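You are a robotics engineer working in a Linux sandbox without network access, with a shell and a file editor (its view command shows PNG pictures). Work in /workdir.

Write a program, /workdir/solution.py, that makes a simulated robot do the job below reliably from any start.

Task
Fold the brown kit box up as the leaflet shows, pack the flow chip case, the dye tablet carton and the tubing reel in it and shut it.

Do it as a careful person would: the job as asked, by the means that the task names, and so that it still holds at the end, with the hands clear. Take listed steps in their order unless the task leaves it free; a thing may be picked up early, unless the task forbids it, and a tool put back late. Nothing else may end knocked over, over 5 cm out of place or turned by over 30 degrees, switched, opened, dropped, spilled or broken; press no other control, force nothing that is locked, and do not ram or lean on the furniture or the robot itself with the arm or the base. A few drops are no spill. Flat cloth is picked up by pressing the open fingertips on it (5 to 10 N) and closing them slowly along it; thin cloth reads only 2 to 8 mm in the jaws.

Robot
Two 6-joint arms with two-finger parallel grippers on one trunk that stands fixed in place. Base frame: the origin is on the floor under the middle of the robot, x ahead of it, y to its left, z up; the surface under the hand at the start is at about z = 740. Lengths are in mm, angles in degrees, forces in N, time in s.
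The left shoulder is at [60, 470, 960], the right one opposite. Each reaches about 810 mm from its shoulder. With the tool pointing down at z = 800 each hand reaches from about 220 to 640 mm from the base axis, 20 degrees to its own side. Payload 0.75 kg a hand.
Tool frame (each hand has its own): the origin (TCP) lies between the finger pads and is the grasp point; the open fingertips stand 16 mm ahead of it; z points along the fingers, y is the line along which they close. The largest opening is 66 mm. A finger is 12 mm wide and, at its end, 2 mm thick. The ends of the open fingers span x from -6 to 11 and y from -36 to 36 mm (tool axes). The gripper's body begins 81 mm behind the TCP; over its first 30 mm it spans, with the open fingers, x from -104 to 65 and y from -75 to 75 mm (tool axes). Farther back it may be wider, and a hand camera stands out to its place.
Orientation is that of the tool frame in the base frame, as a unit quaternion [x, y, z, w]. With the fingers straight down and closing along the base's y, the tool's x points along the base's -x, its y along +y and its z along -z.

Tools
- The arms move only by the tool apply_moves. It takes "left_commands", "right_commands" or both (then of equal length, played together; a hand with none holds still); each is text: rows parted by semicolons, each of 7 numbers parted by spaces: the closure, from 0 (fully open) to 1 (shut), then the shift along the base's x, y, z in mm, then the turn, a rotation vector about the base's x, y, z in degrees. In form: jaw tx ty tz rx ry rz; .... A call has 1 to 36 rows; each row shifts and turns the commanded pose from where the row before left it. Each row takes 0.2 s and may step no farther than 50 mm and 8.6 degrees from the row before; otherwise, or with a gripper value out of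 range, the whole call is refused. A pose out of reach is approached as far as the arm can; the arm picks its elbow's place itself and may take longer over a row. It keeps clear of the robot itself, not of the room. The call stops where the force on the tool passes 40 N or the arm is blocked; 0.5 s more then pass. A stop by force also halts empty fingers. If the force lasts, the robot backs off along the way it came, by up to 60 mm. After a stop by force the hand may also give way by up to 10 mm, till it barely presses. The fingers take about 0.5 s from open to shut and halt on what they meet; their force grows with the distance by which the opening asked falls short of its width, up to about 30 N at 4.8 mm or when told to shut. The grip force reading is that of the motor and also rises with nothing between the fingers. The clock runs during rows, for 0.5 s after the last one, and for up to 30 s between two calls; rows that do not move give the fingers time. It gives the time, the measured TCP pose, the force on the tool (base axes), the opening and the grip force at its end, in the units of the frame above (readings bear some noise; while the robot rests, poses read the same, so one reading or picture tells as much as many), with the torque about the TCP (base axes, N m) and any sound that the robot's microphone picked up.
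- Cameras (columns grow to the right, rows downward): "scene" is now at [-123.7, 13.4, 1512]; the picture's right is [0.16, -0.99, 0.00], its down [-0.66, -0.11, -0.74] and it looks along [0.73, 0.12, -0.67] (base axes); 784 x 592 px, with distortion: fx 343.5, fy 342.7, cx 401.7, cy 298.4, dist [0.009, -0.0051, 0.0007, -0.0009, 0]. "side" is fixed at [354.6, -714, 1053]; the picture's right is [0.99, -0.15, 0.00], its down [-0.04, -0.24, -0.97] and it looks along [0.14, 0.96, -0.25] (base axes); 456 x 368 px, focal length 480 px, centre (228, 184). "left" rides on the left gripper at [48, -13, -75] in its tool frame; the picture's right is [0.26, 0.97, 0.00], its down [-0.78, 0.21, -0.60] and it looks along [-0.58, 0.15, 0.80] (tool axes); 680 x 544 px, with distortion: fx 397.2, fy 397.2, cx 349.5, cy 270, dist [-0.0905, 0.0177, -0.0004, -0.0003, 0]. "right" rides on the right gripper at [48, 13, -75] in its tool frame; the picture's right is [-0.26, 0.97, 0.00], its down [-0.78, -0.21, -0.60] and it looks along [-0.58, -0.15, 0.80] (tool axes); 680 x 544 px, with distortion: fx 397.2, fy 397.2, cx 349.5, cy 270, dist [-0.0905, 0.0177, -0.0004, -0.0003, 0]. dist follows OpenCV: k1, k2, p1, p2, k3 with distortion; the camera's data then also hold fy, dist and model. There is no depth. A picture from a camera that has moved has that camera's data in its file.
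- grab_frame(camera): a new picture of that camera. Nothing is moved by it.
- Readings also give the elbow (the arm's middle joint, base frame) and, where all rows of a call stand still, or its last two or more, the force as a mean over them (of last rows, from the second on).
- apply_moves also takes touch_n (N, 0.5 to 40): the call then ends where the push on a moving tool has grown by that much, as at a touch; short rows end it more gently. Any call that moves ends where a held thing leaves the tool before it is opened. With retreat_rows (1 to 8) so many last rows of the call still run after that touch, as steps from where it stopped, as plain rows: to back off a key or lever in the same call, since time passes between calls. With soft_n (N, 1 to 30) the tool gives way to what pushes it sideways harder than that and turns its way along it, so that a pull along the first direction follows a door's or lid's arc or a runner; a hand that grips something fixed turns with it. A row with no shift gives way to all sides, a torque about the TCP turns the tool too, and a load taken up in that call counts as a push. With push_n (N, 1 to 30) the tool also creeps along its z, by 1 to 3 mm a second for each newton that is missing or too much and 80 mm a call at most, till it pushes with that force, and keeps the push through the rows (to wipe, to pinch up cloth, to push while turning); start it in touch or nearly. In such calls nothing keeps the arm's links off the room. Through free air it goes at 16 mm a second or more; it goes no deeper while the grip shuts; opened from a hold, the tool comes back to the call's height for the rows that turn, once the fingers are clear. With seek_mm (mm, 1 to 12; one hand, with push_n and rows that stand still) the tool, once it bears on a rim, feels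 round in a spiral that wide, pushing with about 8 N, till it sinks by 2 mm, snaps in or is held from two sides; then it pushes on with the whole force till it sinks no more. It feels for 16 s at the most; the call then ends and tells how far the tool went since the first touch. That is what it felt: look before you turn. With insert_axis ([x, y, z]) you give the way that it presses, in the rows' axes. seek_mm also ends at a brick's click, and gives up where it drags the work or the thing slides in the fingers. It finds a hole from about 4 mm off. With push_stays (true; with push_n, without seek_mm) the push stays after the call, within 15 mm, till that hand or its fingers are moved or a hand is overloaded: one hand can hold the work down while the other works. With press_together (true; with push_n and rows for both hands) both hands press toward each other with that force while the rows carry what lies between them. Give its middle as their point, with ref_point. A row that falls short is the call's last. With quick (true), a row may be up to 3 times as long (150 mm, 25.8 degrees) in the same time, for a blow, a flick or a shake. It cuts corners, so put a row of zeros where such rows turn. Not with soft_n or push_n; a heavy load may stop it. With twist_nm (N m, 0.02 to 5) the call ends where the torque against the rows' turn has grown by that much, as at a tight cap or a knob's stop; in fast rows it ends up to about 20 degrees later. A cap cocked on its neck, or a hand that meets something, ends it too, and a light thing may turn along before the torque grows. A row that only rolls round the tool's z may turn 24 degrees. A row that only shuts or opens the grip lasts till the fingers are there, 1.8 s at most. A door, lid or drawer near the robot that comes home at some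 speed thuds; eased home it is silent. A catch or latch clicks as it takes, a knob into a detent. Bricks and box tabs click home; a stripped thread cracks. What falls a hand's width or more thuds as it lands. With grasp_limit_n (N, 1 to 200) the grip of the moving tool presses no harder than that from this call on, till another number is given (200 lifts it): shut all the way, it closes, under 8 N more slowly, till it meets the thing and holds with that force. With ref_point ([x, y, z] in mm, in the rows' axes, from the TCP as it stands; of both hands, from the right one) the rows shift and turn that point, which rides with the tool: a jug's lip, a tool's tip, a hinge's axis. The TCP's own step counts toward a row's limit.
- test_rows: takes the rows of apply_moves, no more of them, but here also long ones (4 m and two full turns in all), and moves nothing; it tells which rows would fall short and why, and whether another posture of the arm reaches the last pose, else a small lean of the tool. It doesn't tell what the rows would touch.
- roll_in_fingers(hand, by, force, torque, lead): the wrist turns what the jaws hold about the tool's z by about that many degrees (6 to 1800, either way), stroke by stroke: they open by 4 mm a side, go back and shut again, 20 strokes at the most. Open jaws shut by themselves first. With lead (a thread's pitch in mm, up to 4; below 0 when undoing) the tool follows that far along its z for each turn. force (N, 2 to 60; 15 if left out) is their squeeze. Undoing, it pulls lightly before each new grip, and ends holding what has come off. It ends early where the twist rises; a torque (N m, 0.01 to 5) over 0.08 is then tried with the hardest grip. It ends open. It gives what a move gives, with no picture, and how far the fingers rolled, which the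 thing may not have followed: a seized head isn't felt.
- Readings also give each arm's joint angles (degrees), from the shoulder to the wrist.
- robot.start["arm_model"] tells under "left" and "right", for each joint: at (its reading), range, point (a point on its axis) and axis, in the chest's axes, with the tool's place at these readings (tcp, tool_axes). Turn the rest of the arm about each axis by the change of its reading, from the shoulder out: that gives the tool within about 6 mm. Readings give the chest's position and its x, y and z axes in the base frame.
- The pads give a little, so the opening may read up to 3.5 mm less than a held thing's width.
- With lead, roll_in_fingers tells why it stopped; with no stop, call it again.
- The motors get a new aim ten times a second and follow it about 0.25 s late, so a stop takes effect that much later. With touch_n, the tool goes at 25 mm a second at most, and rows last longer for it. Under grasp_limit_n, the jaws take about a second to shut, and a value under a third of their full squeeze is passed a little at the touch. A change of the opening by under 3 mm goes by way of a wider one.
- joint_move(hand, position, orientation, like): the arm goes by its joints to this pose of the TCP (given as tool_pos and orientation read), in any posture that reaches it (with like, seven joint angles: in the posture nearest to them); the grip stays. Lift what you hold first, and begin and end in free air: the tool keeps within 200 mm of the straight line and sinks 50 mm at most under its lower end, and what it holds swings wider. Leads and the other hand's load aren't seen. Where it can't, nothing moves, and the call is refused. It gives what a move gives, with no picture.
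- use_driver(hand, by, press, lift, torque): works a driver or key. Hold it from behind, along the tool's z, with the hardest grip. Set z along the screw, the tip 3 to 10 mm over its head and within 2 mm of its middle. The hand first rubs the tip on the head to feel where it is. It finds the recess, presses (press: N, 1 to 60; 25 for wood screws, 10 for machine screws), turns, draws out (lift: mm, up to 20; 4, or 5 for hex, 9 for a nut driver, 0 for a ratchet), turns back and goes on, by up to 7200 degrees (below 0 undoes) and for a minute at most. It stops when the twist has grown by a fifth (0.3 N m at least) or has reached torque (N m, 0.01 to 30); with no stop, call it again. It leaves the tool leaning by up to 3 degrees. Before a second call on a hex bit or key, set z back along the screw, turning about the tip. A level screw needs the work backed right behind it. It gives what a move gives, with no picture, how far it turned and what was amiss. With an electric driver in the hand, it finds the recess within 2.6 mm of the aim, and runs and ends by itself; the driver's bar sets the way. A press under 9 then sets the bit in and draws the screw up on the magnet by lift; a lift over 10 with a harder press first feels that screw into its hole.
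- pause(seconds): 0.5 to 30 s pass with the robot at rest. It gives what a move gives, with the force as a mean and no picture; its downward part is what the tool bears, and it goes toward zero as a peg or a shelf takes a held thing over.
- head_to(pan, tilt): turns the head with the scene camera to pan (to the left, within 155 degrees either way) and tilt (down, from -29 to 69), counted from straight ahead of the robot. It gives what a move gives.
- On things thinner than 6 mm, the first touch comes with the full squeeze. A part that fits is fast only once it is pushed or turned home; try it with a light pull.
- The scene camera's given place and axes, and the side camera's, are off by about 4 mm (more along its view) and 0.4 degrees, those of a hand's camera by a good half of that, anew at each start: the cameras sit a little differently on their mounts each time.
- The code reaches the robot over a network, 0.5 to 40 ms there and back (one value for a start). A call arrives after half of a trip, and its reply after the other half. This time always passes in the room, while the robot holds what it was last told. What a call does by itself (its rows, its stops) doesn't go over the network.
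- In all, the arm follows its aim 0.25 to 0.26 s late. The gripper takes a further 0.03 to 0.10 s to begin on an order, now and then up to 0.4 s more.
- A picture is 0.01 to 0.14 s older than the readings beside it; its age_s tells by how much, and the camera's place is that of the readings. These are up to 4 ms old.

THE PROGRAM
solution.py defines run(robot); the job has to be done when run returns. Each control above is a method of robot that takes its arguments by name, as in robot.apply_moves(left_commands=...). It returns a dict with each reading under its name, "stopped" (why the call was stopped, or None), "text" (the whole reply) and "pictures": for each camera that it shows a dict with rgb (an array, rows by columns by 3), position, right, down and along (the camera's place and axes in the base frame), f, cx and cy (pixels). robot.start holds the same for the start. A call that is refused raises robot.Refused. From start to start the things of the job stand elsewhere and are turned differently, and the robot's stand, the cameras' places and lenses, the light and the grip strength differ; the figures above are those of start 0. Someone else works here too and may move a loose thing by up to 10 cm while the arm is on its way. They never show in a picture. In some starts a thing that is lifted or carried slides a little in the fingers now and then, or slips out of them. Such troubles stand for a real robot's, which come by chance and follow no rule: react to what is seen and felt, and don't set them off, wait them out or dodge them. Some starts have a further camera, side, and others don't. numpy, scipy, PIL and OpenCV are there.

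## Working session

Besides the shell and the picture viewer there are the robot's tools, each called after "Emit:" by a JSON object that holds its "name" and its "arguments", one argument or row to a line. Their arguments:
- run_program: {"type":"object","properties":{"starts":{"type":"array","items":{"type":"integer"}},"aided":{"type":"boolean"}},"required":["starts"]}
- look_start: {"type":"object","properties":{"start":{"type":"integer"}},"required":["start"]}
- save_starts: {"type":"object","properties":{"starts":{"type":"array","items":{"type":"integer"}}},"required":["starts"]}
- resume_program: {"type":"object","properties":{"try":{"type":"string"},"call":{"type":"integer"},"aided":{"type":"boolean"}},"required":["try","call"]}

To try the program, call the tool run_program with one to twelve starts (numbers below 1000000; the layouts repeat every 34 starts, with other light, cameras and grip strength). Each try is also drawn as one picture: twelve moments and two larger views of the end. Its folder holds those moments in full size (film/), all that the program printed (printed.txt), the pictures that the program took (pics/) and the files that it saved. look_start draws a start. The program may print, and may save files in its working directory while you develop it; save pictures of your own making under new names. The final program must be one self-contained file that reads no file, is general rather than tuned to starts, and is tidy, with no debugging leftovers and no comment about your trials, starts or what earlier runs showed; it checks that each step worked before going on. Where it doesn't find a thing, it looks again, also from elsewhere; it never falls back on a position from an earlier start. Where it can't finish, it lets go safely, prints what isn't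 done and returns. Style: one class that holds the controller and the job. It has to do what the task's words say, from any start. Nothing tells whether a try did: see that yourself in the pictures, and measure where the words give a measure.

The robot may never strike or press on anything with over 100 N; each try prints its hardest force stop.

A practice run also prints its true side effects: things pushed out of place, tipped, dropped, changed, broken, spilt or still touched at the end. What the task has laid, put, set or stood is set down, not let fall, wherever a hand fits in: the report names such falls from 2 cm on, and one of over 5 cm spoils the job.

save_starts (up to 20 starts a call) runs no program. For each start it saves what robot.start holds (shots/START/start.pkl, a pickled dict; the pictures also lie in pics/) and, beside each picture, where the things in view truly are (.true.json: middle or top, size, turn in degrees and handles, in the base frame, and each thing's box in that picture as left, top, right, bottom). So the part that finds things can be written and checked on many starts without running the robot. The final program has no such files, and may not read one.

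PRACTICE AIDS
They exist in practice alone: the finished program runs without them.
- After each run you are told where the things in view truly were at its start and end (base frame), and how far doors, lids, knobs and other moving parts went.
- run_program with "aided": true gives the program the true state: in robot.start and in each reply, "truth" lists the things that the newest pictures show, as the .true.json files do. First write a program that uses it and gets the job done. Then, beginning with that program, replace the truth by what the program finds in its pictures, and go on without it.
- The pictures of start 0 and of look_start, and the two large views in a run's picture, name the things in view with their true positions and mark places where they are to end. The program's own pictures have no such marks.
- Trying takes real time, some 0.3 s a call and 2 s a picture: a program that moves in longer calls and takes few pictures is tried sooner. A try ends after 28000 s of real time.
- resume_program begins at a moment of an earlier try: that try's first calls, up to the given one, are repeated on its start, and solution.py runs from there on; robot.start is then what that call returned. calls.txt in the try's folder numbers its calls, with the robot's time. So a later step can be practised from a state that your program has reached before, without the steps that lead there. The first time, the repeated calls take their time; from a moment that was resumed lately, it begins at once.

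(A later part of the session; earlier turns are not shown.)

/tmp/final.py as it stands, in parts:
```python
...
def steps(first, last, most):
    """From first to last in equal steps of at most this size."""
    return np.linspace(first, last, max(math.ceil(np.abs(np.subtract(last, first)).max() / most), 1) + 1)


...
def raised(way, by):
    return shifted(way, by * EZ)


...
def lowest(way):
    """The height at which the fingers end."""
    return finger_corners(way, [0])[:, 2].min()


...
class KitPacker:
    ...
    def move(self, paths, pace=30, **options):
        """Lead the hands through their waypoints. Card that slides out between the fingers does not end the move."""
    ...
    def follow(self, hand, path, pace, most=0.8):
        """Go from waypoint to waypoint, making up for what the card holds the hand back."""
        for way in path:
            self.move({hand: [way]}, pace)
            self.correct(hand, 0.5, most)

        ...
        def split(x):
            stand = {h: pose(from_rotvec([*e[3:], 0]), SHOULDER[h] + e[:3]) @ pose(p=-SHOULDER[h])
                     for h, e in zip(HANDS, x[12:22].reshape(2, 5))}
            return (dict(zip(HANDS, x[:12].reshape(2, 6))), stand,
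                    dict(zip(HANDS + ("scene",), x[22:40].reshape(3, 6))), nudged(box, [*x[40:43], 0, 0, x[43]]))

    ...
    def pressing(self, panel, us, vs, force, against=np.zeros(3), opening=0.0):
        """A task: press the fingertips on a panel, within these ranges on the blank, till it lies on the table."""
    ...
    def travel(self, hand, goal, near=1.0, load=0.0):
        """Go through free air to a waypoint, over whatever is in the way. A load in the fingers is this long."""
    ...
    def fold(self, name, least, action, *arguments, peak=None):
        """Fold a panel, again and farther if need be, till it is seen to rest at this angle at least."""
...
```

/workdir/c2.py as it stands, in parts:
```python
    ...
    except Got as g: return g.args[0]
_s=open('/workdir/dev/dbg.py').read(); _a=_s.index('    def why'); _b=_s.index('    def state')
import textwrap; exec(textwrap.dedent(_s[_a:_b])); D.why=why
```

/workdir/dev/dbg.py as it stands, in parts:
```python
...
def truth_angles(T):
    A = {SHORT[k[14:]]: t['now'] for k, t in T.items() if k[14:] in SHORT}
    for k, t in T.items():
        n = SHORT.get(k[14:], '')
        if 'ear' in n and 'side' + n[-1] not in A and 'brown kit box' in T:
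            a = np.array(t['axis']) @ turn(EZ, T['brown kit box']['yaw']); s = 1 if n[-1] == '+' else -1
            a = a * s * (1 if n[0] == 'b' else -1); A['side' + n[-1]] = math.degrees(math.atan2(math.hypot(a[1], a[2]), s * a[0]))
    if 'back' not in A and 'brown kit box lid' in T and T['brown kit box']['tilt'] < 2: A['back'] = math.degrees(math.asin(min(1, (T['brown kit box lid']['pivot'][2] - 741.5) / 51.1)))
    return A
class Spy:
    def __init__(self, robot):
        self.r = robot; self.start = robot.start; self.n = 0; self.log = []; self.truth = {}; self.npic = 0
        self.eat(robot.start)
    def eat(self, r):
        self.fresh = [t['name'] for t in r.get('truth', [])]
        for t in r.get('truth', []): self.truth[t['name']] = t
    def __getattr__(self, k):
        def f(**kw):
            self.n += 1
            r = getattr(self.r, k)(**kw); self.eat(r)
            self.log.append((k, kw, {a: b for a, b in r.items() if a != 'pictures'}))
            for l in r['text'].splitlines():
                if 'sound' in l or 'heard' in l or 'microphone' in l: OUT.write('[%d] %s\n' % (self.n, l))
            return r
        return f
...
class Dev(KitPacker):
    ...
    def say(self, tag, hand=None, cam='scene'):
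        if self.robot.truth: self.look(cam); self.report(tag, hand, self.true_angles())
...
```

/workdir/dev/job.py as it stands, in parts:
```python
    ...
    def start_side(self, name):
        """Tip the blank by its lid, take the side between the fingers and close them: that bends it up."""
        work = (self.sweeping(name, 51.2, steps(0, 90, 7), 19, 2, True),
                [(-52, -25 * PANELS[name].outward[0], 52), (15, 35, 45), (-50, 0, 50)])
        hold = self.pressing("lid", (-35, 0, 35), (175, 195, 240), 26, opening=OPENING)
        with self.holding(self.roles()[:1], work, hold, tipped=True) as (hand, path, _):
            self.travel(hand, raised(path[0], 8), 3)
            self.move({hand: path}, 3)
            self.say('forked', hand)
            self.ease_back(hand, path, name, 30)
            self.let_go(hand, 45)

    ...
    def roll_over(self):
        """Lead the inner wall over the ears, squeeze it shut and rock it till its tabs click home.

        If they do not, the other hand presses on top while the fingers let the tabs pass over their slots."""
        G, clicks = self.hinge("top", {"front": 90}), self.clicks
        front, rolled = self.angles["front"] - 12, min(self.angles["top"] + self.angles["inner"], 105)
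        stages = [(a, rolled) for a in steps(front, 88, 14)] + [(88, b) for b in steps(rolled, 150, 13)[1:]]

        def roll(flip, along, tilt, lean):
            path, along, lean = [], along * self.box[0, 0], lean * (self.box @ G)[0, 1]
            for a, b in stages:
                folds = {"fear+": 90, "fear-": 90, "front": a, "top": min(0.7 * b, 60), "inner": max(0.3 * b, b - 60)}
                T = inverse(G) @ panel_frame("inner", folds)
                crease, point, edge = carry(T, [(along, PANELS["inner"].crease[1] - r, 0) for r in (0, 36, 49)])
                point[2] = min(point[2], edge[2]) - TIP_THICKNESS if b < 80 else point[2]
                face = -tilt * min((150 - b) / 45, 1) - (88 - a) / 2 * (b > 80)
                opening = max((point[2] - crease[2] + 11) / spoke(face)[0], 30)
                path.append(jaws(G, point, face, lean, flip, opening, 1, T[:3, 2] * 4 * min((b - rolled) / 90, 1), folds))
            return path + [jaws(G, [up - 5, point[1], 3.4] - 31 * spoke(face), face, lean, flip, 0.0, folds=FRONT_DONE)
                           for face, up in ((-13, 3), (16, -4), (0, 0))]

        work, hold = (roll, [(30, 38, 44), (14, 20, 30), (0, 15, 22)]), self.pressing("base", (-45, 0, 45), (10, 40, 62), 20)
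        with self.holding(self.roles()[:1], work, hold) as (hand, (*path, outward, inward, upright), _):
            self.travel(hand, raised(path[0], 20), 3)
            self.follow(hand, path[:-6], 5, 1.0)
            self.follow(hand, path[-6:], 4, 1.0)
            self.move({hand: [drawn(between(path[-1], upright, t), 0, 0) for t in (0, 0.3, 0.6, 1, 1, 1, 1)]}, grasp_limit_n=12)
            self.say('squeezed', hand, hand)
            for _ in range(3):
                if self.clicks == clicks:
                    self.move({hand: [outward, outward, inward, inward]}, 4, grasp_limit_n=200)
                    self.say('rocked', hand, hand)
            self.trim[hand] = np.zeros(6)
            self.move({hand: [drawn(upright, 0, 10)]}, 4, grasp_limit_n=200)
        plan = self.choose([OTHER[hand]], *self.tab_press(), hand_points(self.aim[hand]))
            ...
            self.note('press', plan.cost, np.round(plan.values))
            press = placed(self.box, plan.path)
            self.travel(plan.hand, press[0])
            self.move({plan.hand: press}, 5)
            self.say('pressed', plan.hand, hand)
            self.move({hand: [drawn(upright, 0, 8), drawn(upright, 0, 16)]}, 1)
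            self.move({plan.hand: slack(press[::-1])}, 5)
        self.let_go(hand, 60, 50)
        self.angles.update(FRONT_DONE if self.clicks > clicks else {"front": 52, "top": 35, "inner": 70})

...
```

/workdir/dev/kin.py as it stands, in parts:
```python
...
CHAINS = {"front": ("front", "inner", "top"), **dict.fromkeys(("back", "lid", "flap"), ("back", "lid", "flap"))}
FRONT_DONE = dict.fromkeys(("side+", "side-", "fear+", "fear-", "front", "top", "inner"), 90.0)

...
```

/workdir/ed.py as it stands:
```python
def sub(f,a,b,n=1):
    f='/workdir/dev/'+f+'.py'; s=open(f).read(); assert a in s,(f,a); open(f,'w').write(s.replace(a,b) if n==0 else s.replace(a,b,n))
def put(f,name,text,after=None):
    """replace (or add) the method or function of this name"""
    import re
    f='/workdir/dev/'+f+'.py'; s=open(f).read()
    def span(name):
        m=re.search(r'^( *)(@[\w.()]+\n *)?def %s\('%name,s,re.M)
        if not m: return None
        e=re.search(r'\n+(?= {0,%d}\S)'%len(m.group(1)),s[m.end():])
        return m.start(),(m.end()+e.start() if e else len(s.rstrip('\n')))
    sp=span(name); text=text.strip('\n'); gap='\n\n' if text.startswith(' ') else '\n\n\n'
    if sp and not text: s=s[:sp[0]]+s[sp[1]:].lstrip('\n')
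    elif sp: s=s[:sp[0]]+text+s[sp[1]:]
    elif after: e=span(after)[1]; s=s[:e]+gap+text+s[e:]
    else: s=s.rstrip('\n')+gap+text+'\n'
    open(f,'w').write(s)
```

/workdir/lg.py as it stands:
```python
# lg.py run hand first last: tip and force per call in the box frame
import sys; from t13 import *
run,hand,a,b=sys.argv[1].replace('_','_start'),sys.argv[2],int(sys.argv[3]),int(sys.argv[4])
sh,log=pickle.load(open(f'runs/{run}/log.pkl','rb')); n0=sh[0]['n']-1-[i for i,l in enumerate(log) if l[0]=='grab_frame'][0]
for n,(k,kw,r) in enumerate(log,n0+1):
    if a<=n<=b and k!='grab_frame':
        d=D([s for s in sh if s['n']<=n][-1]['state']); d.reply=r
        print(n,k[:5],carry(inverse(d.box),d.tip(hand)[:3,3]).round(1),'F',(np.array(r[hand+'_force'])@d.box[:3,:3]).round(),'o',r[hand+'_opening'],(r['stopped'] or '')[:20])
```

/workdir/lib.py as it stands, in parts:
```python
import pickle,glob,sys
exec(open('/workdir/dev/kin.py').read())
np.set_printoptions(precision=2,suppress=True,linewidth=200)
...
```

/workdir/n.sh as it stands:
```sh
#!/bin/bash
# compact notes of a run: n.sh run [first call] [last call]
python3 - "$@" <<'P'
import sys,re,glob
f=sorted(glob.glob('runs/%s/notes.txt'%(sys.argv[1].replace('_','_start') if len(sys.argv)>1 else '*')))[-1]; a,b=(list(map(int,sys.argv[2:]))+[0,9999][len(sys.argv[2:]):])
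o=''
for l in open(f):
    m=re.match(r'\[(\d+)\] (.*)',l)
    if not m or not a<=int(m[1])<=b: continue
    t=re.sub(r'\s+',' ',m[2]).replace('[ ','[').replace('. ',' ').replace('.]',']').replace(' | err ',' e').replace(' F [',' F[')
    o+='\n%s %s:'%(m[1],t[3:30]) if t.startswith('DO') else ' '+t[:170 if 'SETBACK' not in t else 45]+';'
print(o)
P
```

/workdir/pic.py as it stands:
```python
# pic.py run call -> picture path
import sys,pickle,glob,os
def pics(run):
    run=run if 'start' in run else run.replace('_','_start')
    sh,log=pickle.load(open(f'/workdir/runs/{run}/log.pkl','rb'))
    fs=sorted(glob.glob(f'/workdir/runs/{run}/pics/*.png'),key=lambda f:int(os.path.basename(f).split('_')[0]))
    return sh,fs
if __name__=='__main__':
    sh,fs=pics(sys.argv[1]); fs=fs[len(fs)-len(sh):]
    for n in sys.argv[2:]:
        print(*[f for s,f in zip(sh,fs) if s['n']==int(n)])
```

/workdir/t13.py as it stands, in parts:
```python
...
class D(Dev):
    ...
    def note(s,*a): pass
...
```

```bash
cd /workdir && ./n.sh 060_7 715 772 | cut -c1-420; echo; ./n.sh 060_27 448 660 | grep -E "roll|MOVED|top=|heard" | cut -c1-560;  ./n.sh 060_22 468 520 | grep -E "roll" | cut -c1-500; grep -E "top=" runs/060_start25/notes.txt | tail -3 | cut -c1-100;  grep -E "top=" runs/060_start7/notes.txt | tail -4 | cut -c1-100
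```

```text
 peak back=81 lid=31 e[0 -2 0] F[-1 4 0] o 0; => back=37; ERR [2 4 0] top+18 inner-16;
727 move_thing flow chip case: plan left 0.25 [-1 23 -6 -13]; seen [0.36 0.86 0.5 ] 1.2317735; travel left 0.65; travel left 1.15; => back=32 box=[385 -27 741 12 0] flap=65 flo=[355 -39 752 -78 0] lid=25; ERR [1 4 0] flap+17 top+18 inner-16;
749 move_thing dye tablet carto: shift 1.37 [384 12 12] 0.70; slide right 0.08 [1 0 0]; => box=[392 -20 741 13 0] fear-=86 flo=[356 -7 752 -78 0] front=53 inner=69 side+=84 side-=83 top=45; ERR [4 -1 1] wing--7 top+45 inner+21 front+37; MOVED; plan left 49.75 [1 37 13 -7]; SETBACK the hands have no room; => ; ERR [4 -1 1] wing--8 top+45 inner+21 front+37;
761 move_thing dye tablet carto: shift 49.73 [394 16 15] 0.70; slide right 0.08 [1 0 0]; ERR [4 -2 1] inner+21 top+45 front+37; => box=[387 67 741 13 0] flo=[354 77 752 -78 0] inner=59 top=36; ERR [3 9 1] wing--7 side++7 inner+31 side-+7 top+54; MOVED; plan left 0.04 [1 9 -69 9]; seen [-3.81 1.23 5.5 ] 1.2178236;

 => box=[425 24 742 173 0] fear+=88 fear-=88 front=52 inner=69 side-=82 top=22;
448 roll_over: plan left 0.30 [-1 35 20 0]; squeezed front=90 inner=122 side+=87 side-=87 top=51 e[1 2 3] F[1 1 6] o 12; rocked inner=118 top=61 e[0 8 8] F[5 -3 7] o 12; rocked e[0 8 8] F[5 -4 6] o 12; rocked e[0 8 8] F[4 -3 7] o 12; press 0.68 [-1 55 -20 45]; heard: click, click; stop stopped in row 7 (left hand): ; pressed inner=99 top=80 e[-1 2 -1] F[-2 -3 17] o 0; => ;
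584 lead_panel wing+ 24: plan right 0.09 [1 30 75]; peak back=27 inner=103 lid=24 top=77 wing+=89 e[1 -2 0] F[0 -2 0] o 2; => back=32 wing+=48;
606 lead_panel wing- 24: plan right 0.21 [1 -31 -67]; ERR [-1 -4 0] inner-15; peak box=[430 29 742 174 0] wing-=89 e[-1 3 0] F[-3 -3 -1] o 2; => top=74 wing-=49; ERR [-1 2 -0] top+16;
648 fold_on_lid wing+ 153: shift 1.03 [432 65 175] 0.74; slide left 0.08 [1 0 0]; => back=13 box=[435 110 741 -180 0] front=52 inner=69 lid=21 side+=84 side-=84 top=45; ERR [-0 -5 1] top+45 inner+21 front+38 lid+11 back-12; MOVED; plan right 0.22 [-1 23 5 37 42];
468 roll_over: plan left 0.22 [-1 37 18 6]; squeezed fear-=90 front=90 inner=124 side+=88 side-=88 top=50 e[2 3 1] F[0 2 5] o 12; rocked back=2 inner=119 top=61 e[1 9 7] F[8 -3 8] o 12; rocked e[1 9 7] F[7 -4 8] o 12; rocked e[1 9 7] F[7 -2 8] o 12; press 0.57 [-1 55 -20 41]; pressed box=[418 57 742 174 0] inner=110 top=70 e[0 0 -1] F[1 0 21] o 0; heard: click, click; => back=-1 inner=98 top=82; ERR [1 0 0] bear++9;
[422] squeezed fear-=90 front=89 inner=86 side+=89 side-=89 top=80 | err [1 4 7] F [ 2  0 14] o 16
[434] => top=78
[553] => box=[383  55 741 175   0] lid=25 top=75
[869] ~> front=90 top=90 inner=90 back=40 lid=62 flap=69 side+=90 side-=90 fear+=90 fear-=90 bear+=9
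[872] => back=50 bear-=88 box=[388  -1 741   0   0] dye=[422 -31 752 177   0] flap=72 flo=[357  11 7
[899] rise back=91 bear+=98 bear-=106 box=[391 -50 741  -1   0] dye=[425 -80 752 176   0] fear+=83 f
[940] => back=82 bear+=89 bear-=89 box=[391  -4 741   0   0] dye=[426 -37 752 177   0] fear+=71 fear
```

```bash
cd /workdir && cat > ang.py <<'E'
# ang.py pattern names runs...: true angles in the last pictures before each note that matches
import sys,re,pickle,math,numpy as np
src=open('dev/kin.py').read(); exec(src); s=open('dev/dbg.py').read(); exec(s[:s.index('class Spy')])
for run in sys.argv[3:]:
    run=run.replace('_','_start'); sh,log=pickle.load(open(f'runs/{run}/log.pkl','rb')); out=[]
    for n in re.findall(r'^\[(\d+)\] (?:%s)'%sys.argv[1],open(f'runs/{run}/notes.txt').read(),re.M)[:int(__import__('os').environ.get('N',9))]:
        A={}
        for x in sh:
            if x['n']<=int(n) and 'brown kit box' in x['truth']: A.update(truth_angles(x['truth']))
        out.append('%s: '%n+' '.join('%d'%round(A.get(k,0)) for k in sys.argv[2].split(',')))
    print(run[:3]+run[9:].rjust(3),' | '.join(out))
E
N=3 python3 ang.py 'DO raise_front|DO roll|squeezed' side+,side-,fear+,fear-,front,top,inner 060_7 060_22 060_27 060_30 060_25 060_4 060_16 060_21 060_23 060_28 060_29 056_14 056_15 056_17 056_18 056_20;  python3 ang.py 'b\d+' side+,side-,fear+,fear-,front,top,inner 056_14 056_15 056_17 056_18 056_20
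```

```text
060  7 353: 83 83 88 89 0 0 0 | 384: 83 83 88 89 43 1 1 | 410: 87 87 90 90 90 59 111
060 22 354: 85 83 90 87 0 0 0 | 387: 85 82 90 87 43 1 1 | 414: 88 88 90 90 90 69 109
060 27 335: 83 82 88 89 0 0 0 | 366: 83 82 88 89 42 1 1 | 394: 88 88 90 90 90 70 105
060 30 315: 85 83 90 90 0 0 0 | 346: 85 82 90 90 43 1 1 | 373: 87 87 90 90 90 62 110
060 25 364: 84 82 89 87 0 0 0 | 395: 84 82 89 87 43 5 1 | 422: 89 89 90 90 89 80 86
060  4 364: 83 85 88 88 0 0 0 | 395: 82 85 88 88 42 1 1 | 423: 90 90 90 90 89 97 62
060 16 338: 85 82 88 88 0 0 0 | 369: 85 82 88 88 43 1 1 | 396: 90 90 90 90 89 97 63
060 21 340: 85 83 89 90 0 0 0 | 373: 85 83 89 89 43 1 1 | 411: 90 90 90 90 89 97 63
060 23 377: 85 84 88 88 0 0 0 | 408: 85 83 88 88 44 1 1 | 435: 90 90 90 90 89 97 62
060 28 316: 85 82 90 90 0 0 0 | 347: 85 82 90 90 44 1 1 | 374: 90 90 90 90 89 97 63
060 29 323: 84 83 89 86 0 0 0 | 361: 84 82 89 86 43 1 1 | 388: 90 90 90 90 89 96 64
056 14 354: 84 83 89 88 0 0 0 | 394: 84 83 89 88 42 1 1 | 428: 90 90 90 90 89 96 63
056 15 367: 85 82 90 89 0 0 0 | 407: 85 82 90 89 41 8 1 | 439: 90 90 90 90 89 97 62
056 17 307: 84 83 90 86 0 0 0 | 349: 84 82 90 86 37 16 1 | 381: 90 90 90 90 89 97 62
056 18 339: 84 83 90 90 0 0 0 | 380: 84 83 90 90 43 4 1 | 412: 90 90 90 90 89 97 62
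056 20 322: 85 82 90 89 0 0 0 | 362: 84 83 90 89 43 1 1 | 395: 90 90 90 90 89 97 62
056 14 416: 84 84 100 102 91 60 25 | 418: 84 84 99 102 91 58 36 | 420: 87 87 90 90 87 73 47 | 422: 88 88 89 89 87 80 48 | 424: 89 89 89 89 88 85 53 | 426: 89 89 90 90 88 90 60
056 15 427: 84 84 98 99 91 62 17 | 429: 87 87 98 98 91 74 17 | 431: 90 90 89 89 85 91 20 | 433: 90 90 89 89 86 87 39 | 435: 90 90 90 90 88 95 42 | 437: 90 90 90 90 88 96 49
056 17 369: 84 84 97 98 90 65 19 | 371: 87 87 96 95 89 77 18 | 373: 90 90 90 89 86 92 20 | 375: 90 90 89 89 86 90 34 | 377: 90 90 89 89 87 89 46 | 379: 90 90 90 90 88 95 54
056 18 400: 84 84 99 98 91 62 23 | 402: 86 86 99 98 90 67 26 | 404: 89 88 90 89 86 85 30 | 406: 89 89 90 90 87 94 29 | 408: 90 90 90 90 88 97 35 | 410: 90 90 90 90 88 97 50
056 20 383: 84 83 98 101 91 59 25 | 385: 85 85 98 100 91 64 29 | 387: 88 88 89 90 86 82 34 | 389: 89 89 89 89 87 92 33 | 391: 90 90 90 90 88 96 38 | 393: 90 90 90 90 88 97 48
```

```bash
cd /workdir && for a in "060_7 right 410" "060_22 left 414" "060_27 left 394" "060_30 left 373" "060_25 left 422" "060_4 right 423" "060_16 left 396" "060_21 left 411" "060_23 left 435" "060_28 left 374" "060_29 left 388"; do set -- $a; echo -n "$1 "; python3 lg.py $1 $2 $(($3-8)) $(($3-2)) | sed 's/[][]/ /g' | awk '{printf "%.0f,%.0f(%d,%d) ",$4,$5,$8,$9}'; grep -A1 -m1 "DO roll" runs/${1/_/_start}/notes.txt | tail -1 | cut -d[ -f3; done
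```

```text
060_7 -61,62(-1,4) -60,56(-2,7) -60,49(-1,9) -60,46(-3,15) -65,29(-1,5) -66,29(0,5) -66,28(0,5)  1. 39. 19. 12.]
060_22 -62,64(-2,4) -59,54(-1,5) -58,48(-1,6) -62,38(0,3) -64,34(0,4) -64,29(0,4) -66,27(0,3) -1. 38. 21.  7.]
060_27 -60,62(-1,5) -59,52(0,5) -59,47(2,6) -65,36(-1,4) -62,29(-1,3) -64,27(0,3) -66,25(-1,4) -1. 36. 20.  0.]
060_30 -60,61(-1,6) -60,52(-1,6) -58,44(-3,7) -62,36(1,4) -61,32(0,5) -63,29(2,3) -66,27(0,4) -1. 36. 20.  0.]
060_25 -62,61(-2,3) -61,51(0,4) -60,45(2,5) -64,38(2,4) -64,35(1,4) -68,30(1,4) -71,27(0,4) -1. 38. 20. 15.]
060_4 -60,61(-1,5) -61,49(-1,4) -61,43(0,5) -64,38(0,5) -64,34(-1,6) -65,31(1,4) -69,26(2,2)  1. 39. 20. 12.]
060_16 -61,59(-2,4) -59,50(0,5) -59,45(1,7) -61,36(0,4) -62,33(0,4) -63,30(1,3) -66,27(2,2) -1. 36. 21. 12.]
060_21 -60,62(-2,4) -59,54(-1,6) -59,46(1,7) -63,38(0,6) -61,32(0,3) -63,30(1,3) -67,26(1,4) 376.  88. 181.] 0.70
060_23 -60,60(0,4) -59,52(-2,5) -60,43(2,5) -62,39(0,4) -62,35(0,3) -64,31(0,4) -68,28(0,4) -1. 38. 20. 10.]
060_28 -60,61(0,6) -59,51(-3,5) -58,44(1,5) -62,38(1,5) -63,34(0,4) -64,29(0,4) -66,26(1,2) -1. 40. 19. 11.]
060_29 -59,61(-1,4) -59,50(0,5) -59,44(1,5) -63,37(-1,5) -64,34(0,4) -66,30(0,4) -67,26(1,3) -1. 36. 20. 12.]
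```

```bash
cd /workdir && N=1 python3 ang.py 'pried' lid,flap 060_{4,7,16,21,22,23,25,27,28,29,30,32} | tr '\n' ';'; echo; grep -c "DO cock" runs/060_*/notes.txt | cut -d: -f2 | tr '\n' ' '; echo; for s in 7 22 27 30; do grep -A3 "DO fold_side" runs/060_start$s/notes.txt | grep peak | sed 's/  */ /g' | cut -c1-130; done; ./n.sh 060_32 255 300 | cut -c1-400; python3 lg.py 060_32 left 280 286; python3 - <<'E'
import pickle
sh,log=pickle.load(open('/workdir/runs/060_start32/log.pkl','rb'))
print(log[283][2]['left_joint angles'],log[284][2]['left_joint angles'],log[284][2]['left_tool_pos'])
E
grep -E "SETBACK|EXC" /tmp/dry_all2.txt | sed -E 's/^([0-9]+ \([0-9]+s\)).*(\[[^[]*(SETBACK|EXC).{30}).*/\1 \2/' | cut -c1-150; wc -l /tmp/dry_all2.txt
```

```text
060  4 144: 8 1;060  7 124: 2 0;060 16 126: 4 1;060 21 126: 3 1;060 22 146: 9 1;060 23 153: 0 1;060 25 139: 3 1;060 27 126: 4 1;060 28 98: 4 1;060 29 99: 3 0;060 30 102: 5 0;060 32 107: 2 1;
1 1 1 1 1 1 1 1 1 1 1 1 
[189] peak bear+=-9 fear+=-9 side+=139 | err [4 0 2] F [6 1 5] o 43
[265] peak bear-=-10 fear-=-10 side-=139 | err [-5 -4 1] F [-7 4 6] o 51
[210] peak bear-=-9 fear-=-9 side-=139 | err [-4 -1 4] F [-4 -3 6] o 42
[268] peak bear+=-22 fear+=-22 side+=144 | err [ 2 -2 1] F [7 4 7] o 48
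[192] peak bear-=-10 fear-=-10 side-=139 | err [-4 0 2] F [-3 -2 8] o 38
[252] peak bear+=-12 fear+=-12 side+=140 | err [ 2 -2 1] F [6 3 6] o 38
[165] peak bear-=-9 fear-=-9 side-=139 | err [-3 -1 2] F [-4 -1 8] o 50
[240] peak bear+=-25 fear+=-25 side+=145 | err [2 1 0] F [ 9 -2 9] o 44
 => bear-=-1 fear-=-1 side-=83;
264 start_side side+: shift 7.77 [364 249 168] 1.89; slide left 0.30 [1 0 -150 0 0 0]; => box=[351 249 742 169 0] lid=14; plan left 1.56 [-1 -52 15 -38]; SETBACK a move ended early: stopped in row 5 ; => box=[363 246 742 165 0] lid=8;
296 start_side side+: plan left 0.58 [-1 -52 15 -34];
280 apply [ 36.6 -94.  241. ] F [-0. -0.  0.] o 65.7 
283 apply [ 85.1 -31.   40.1] F [-1.  0.  1.] o 65.7 
284 apply [103.8 -52.5  15.6] F [-2.  0.  0.] o 65.7 
285 apply [105.4 -53.1  12.7] F [ 2. -4.  8.] o 65.7 stopped in row 5 (le
286 apply [110.4 -79.4  55. ] F [-2. -0. -2.] o 65.4 
[5.2, 19.6, 0.0, 154.0, 95.2, 38.6, -13.8] [4.5, 20.9, 0.0, 154.3, 97.0, 39.4, -16.5] [265.1, 327.6, 767.6]
34 /tmp/dry_all2.txt
```

```bash
cd /workdir; cat > p.py <<'E'
from ed import *
sub('job','''        stages = [(a, rolled) for a in steps(front, 88, 14)] + [(88, b) for b in steps(rolled, 150, 13)[1:]]
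''','''        keys = [(front, rolled), (88, rolled), (88, 95), (81, 62), (85, 98), (88, 150)]
        stages = keys[:1] + [stage for a, b in zip(keys, keys[1:]) for stage in steps(a, b, 13)[1:]]
''')
sub('job','''        If they do not, the other hand presses on top while the fingers let the tabs pass over their slots."""''',
'''        Halfway the fingers ease off once, since the front wall tends to jam between the sides. If the tabs do not
        click, the other hand presses on top while the fingers let them pass over their slots."""''')
sub('job','T[:3, 2] * 4 * min((b - rolled) / 90, 1)','T[:3, 2] * np.interp(b - rolled, (0, 90), (0, 4)) * (a > 83)')
sub('job','''        work, hold = (roll, [(30, 38, 44), (14, 20, 30), (0, 15, 22)]), self.pressing("base", (-45, 0, 45), (10, 40, 62), 20)
''','''        free = (np.sort(-self.box[0, 0] * np.array([25, 35, 50])), (55, 58, 62)) if self.packed else ((-45, 0, 45), (10, 40, 62))
        work, hold = (roll, [(30, 38, 44), (14, 20, 30), (0, 15, 22)]), self.pressing("base", *free, 20)
''')
sub('job','''            self.follow(hand, path[:-6], 5, 1.0)
            self.follow(hand, path[-6:], 4, 1.0)
''','''            self.follow(hand, path[:-10], 5, 1.0)
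            self.say('b1', hand, hand)
            self.follow(hand, path[-10:-7], 4, 1.0)
            self.say('b2', hand, hand)
            self.follow(hand, path[-7:-4], 4, 1.0)
            self.say('b3', hand, hand)
            self.follow(hand, path[-4:-2], 4, 1.0)
            self.say('b4', hand, hand)
            self.follow(hand, path[-2:], 4, 1.0)
''')
sub('job','''        """Tip the blank by its lid, take the side between the fingers and close them: that bends it up."""
''','''        """Tip the blank by its lid, take the side between the fingers and close them: that bends it up."""
        self.fold("lid", 16, self.cock_lid, peak=70)
''')
sub('job','''            self.travel(hand, raised(path[0], 8), 3)
            self.move({hand: path}, 3)
''','''            if lowest(path[0]) < self.box[2, 3] + 1:
                raise RuntimeError("the blank does not tip far enough")
            self.note('low', lowest(path[0]) - self.box[2, 3])
            self.travel(hand, raised(path[0], 8), 3)
            self.move({hand: path}, 3)
''')
sub('kin','''FRONT_DONE = dict''','''FRONT_SPRUNG = {"front": 52.0, "top": 42.0, "inner": 68.0, "side+": 83.0, "side-": 83.0}
FRONT_DONE = dict''')
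sub('job','{"front": 52, "top": 35, "inner": 70}','FRONT_SPRUNG')
E
python3 p.py; cat t13.py | head -50; for s in 4 16 21 22 23 25 27 28 29 30; do n=$(grep forked runs/060_start$s/notes.txt | tail -1 | sed 's/^\[\([0-9]*\).*/\1/'); h=left; [ $s = 4 ] && h=right; echo -n "$s $(python3 lg.py 060_$s $h $((n-2)) $((n-2)) | cut -c11-48);"; done; N=2 python3 ang.py 'DO start_side' lid 060_{4,7,16,21,22,23,25,27,28,29,30,32} | tr '\n' ';'
```

```text
# offline tracker test: t13.py runs... (env P="TH=.." overrides, V=1 verbose, S=step)
import sys,os,time,pickle,numpy as np,multiprocessing as mp
from PIL import Image
from pic import pics
src=''.join(open('/workdir/dev/'+f+'.py').read() for f in ('kin','ctl','vis','plan','job','main','dbg')).replace("open('notes.txt', 'w')","None"); exec(compile(src,'src','exec'))
cv2.setNumThreads(1)
TH,GR,BASE,EW,SW,PRIOR,PRIOR2,DIL=.11,.04,.25,5,2,20,10,.4
exec(os.environ.get('P',''))
GROUP={'back':('back','lid'),'lid':('back','lid','flap'),'front':('front','inner','top'),'flap':('flap','lid','back')}
class D(Dev):
    def __init__(s,st): s.__dict__.update(pickle.loads(pickle.dumps(st))); s.evals=0; s.aim={h:Way(*w) for h,w in s.aim.items()}
    def note(s,*a): pass
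    def look(s,n): return s.prepare(dict(s.cams[n][0],rgb=np.array(Image.open(s.cams[n][1]).convert('RGB'))))
def cases(run):
    sh,fs=pics(run); fs=fs[len(fs)-len(sh):]; i=0
    while i<len(sh):
        if 'track' in sh[i]:
            k=len(sh[i]['track'][0]); yield run,sh[i:i+k],fs[i:i+k]; i+=k
        else: i+=1
def one(c):
    run,sh,fs=c; cams,names=sh[0]['track']; seen={}
    if len(names)==1 and len(cams)==3: names=GROUP.get(names[0],names)
    for s in sh: seen.update(s['truth'])
    t=D(sh[0]['state']); t.robot=type('R',(),{'truth':seen}); t.cheat(seen); A=truth_angles(seen)
    d=D(sh[0]['state']); d.cams={s['name']:(s,f) for s,f in zip(sh,fs)}; t0=time.process_time(); before=dict(d.angles); b0=difference(t.box,d.box)[[0,1,5]]
    d.angles.update({k:v for k,v in A.items() if k=='back' and k not in names}); exec(os.environ.get('PRE',''))
    KitPacker.track(d,[d.look(c) for c in cams],*names)
    e={k:d.angles[k]-v for k,v in A.items()}
    if 'top' in e and 'inner' in e: e['inner']+=e.pop('top')
    else: e.pop('top',0); e.pop('inner',0)
    return run,sh[-1]['n'],len(cams),names,difference(t.box,d.box)[[0,1,5]],e,A,d.score,d.evals,time.process_time()-t0,b0
if __name__=='__main__':
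    cs=[c for r in sys.argv[1:] for c in cases(r.split(':')[0]) if ':' not in r or c[1][-1]['n'] in map(int,r.split(':')[1].split(','))][::int(os.environ.get('S',1))]
    cs=[c for c in cs if len(c[1])==int(os.environ.get('K',len(c[1])))]
    R=mp.Pool(2).map(one,cs,1); lim=float(os.environ.get('L',6))
    for run,n,k,names,p,e,A,sc,ev,t,b0 in R:
        bad={a:'%d%+d'%(A[a],v) for a,v in e.items() if abs(v)>lim*(2 if a=='inner' else 1)}
        if os.environ.get('V') or bad or np.abs(p*[1,1,2]).max()>lim/2: print(run,n,k,names[:1],p.round(1),bad,'sc %.2f'%sc,'from',b0.round())
    for k in (2,3):
        P=np.array([r[4] for r in R if r[2]==k])
        if len(P): print(k,'cams n',len(P),'pose mean',P.mean(0),'rms',np.sqrt((P**2).mean(0)),'evals %d t %.1f'%tuple(np.mean([r[8:10] for r in R if r[2]==k],0)),'min score %.2f'%min(r[7] for r in R if r[2]==k))
    print(' '.join('%s %+.1f~%.1f'%(a,np.median(v),np.percentile(np.abs(v),90)) for a in PANELS if len(v:=[r[5][a] for r in R if r[2]==3 and a in r[5] and abs(r[6][a])>5 and a in r[3]])))
4 [-89.7 -38.5  63.8] F [-4. -3.  2.] o ;16 [ 88.9 -44.4  65.1] F [ 6. -4.  2.] o ;21 [ 94.8 -44.6  63.3] F [1. 0. 0.] o 4.4;22 [87.8  6.7 56.6] F [ 4. -8.  2.] o 3.8;23 [93.4 26.2 52.7] F [ 4. -6.  2.] o 4.5;25 [94.1 60.2 47.9] F [ 3. -5.  3.] o 4.7;27 [92.9 -1.  52.8] F [ 1. -0. -1.] o 4.0;28 [ 94.  -44.3  57.3] F [ 0.  0. -0.] o ;29 [ 90.5 -27.4  60.9] F [ 0. -1. -0.] o ;30 [ 86.3 -44.   67. ] F [ 4. -2.  0.] o ;060  4 162: 32 | 223: 22;060  7 141: 34 | 200: 22;060 16 143: 34 | 203: 23;060 21 144: 34 | 204: 22;060 22 163: 34 | 220: 22;060 23 170: 33 | 230: 22;060 25 157: 33 | 215: 22;060 27 144: 34 | 203: 22;060 28 115: 34 | 175: 21;060 29 117: 34 | 174: 22;060 30 119: 34 | 176: 23;060 32 124: 34 | 203: 10;
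```

```bash
cd /workdir && ls && wc -l dev/*.py
```

```text
a1.py
a2.py
a3.py
a4.py
a5.py
a6.py
a7.py
a8.py
ang.py
build.py
c2.py
cmap.py
dev
dry.py
e10.py
e11.py
e12.py
e13.py
e14.py
e15.py
e16.py
e17.py
e18.py
e19.py
e20.py
e21.py
e22.py
e23.py
e24.py
e25.py
e26.py
e3.py
e4.py
e5.py
e6.py
e7.py
e8.py
e9.py
ed.py
exp1.py
exp2.py
final.py
fit.pkl
geo.py
half.py
last.sh
lg.py
lib.py
mont.py
n.sh
old
ov.py
p.py
p2.py
pic.py
pics
plot.py
pos.py
prof.py
runs
shots
solution.py
start0
t1.py
t10.py
t11.py
t12.py
t13.py
t14.py
t15.py
t16.py
t2.py
t3.py
t4.py
t5.py
t6.py
t7.py
t8.py
t9.py
   178 dev/ctl.py
   121 dev/dbg.py
     6 dev/head.py
   333 dev/job.py
   404 dev/kin.py
   282 dev/main.py
   244 dev/plan.py
    21 dev/util.py
   296 dev/vis.py
  1885 total
```

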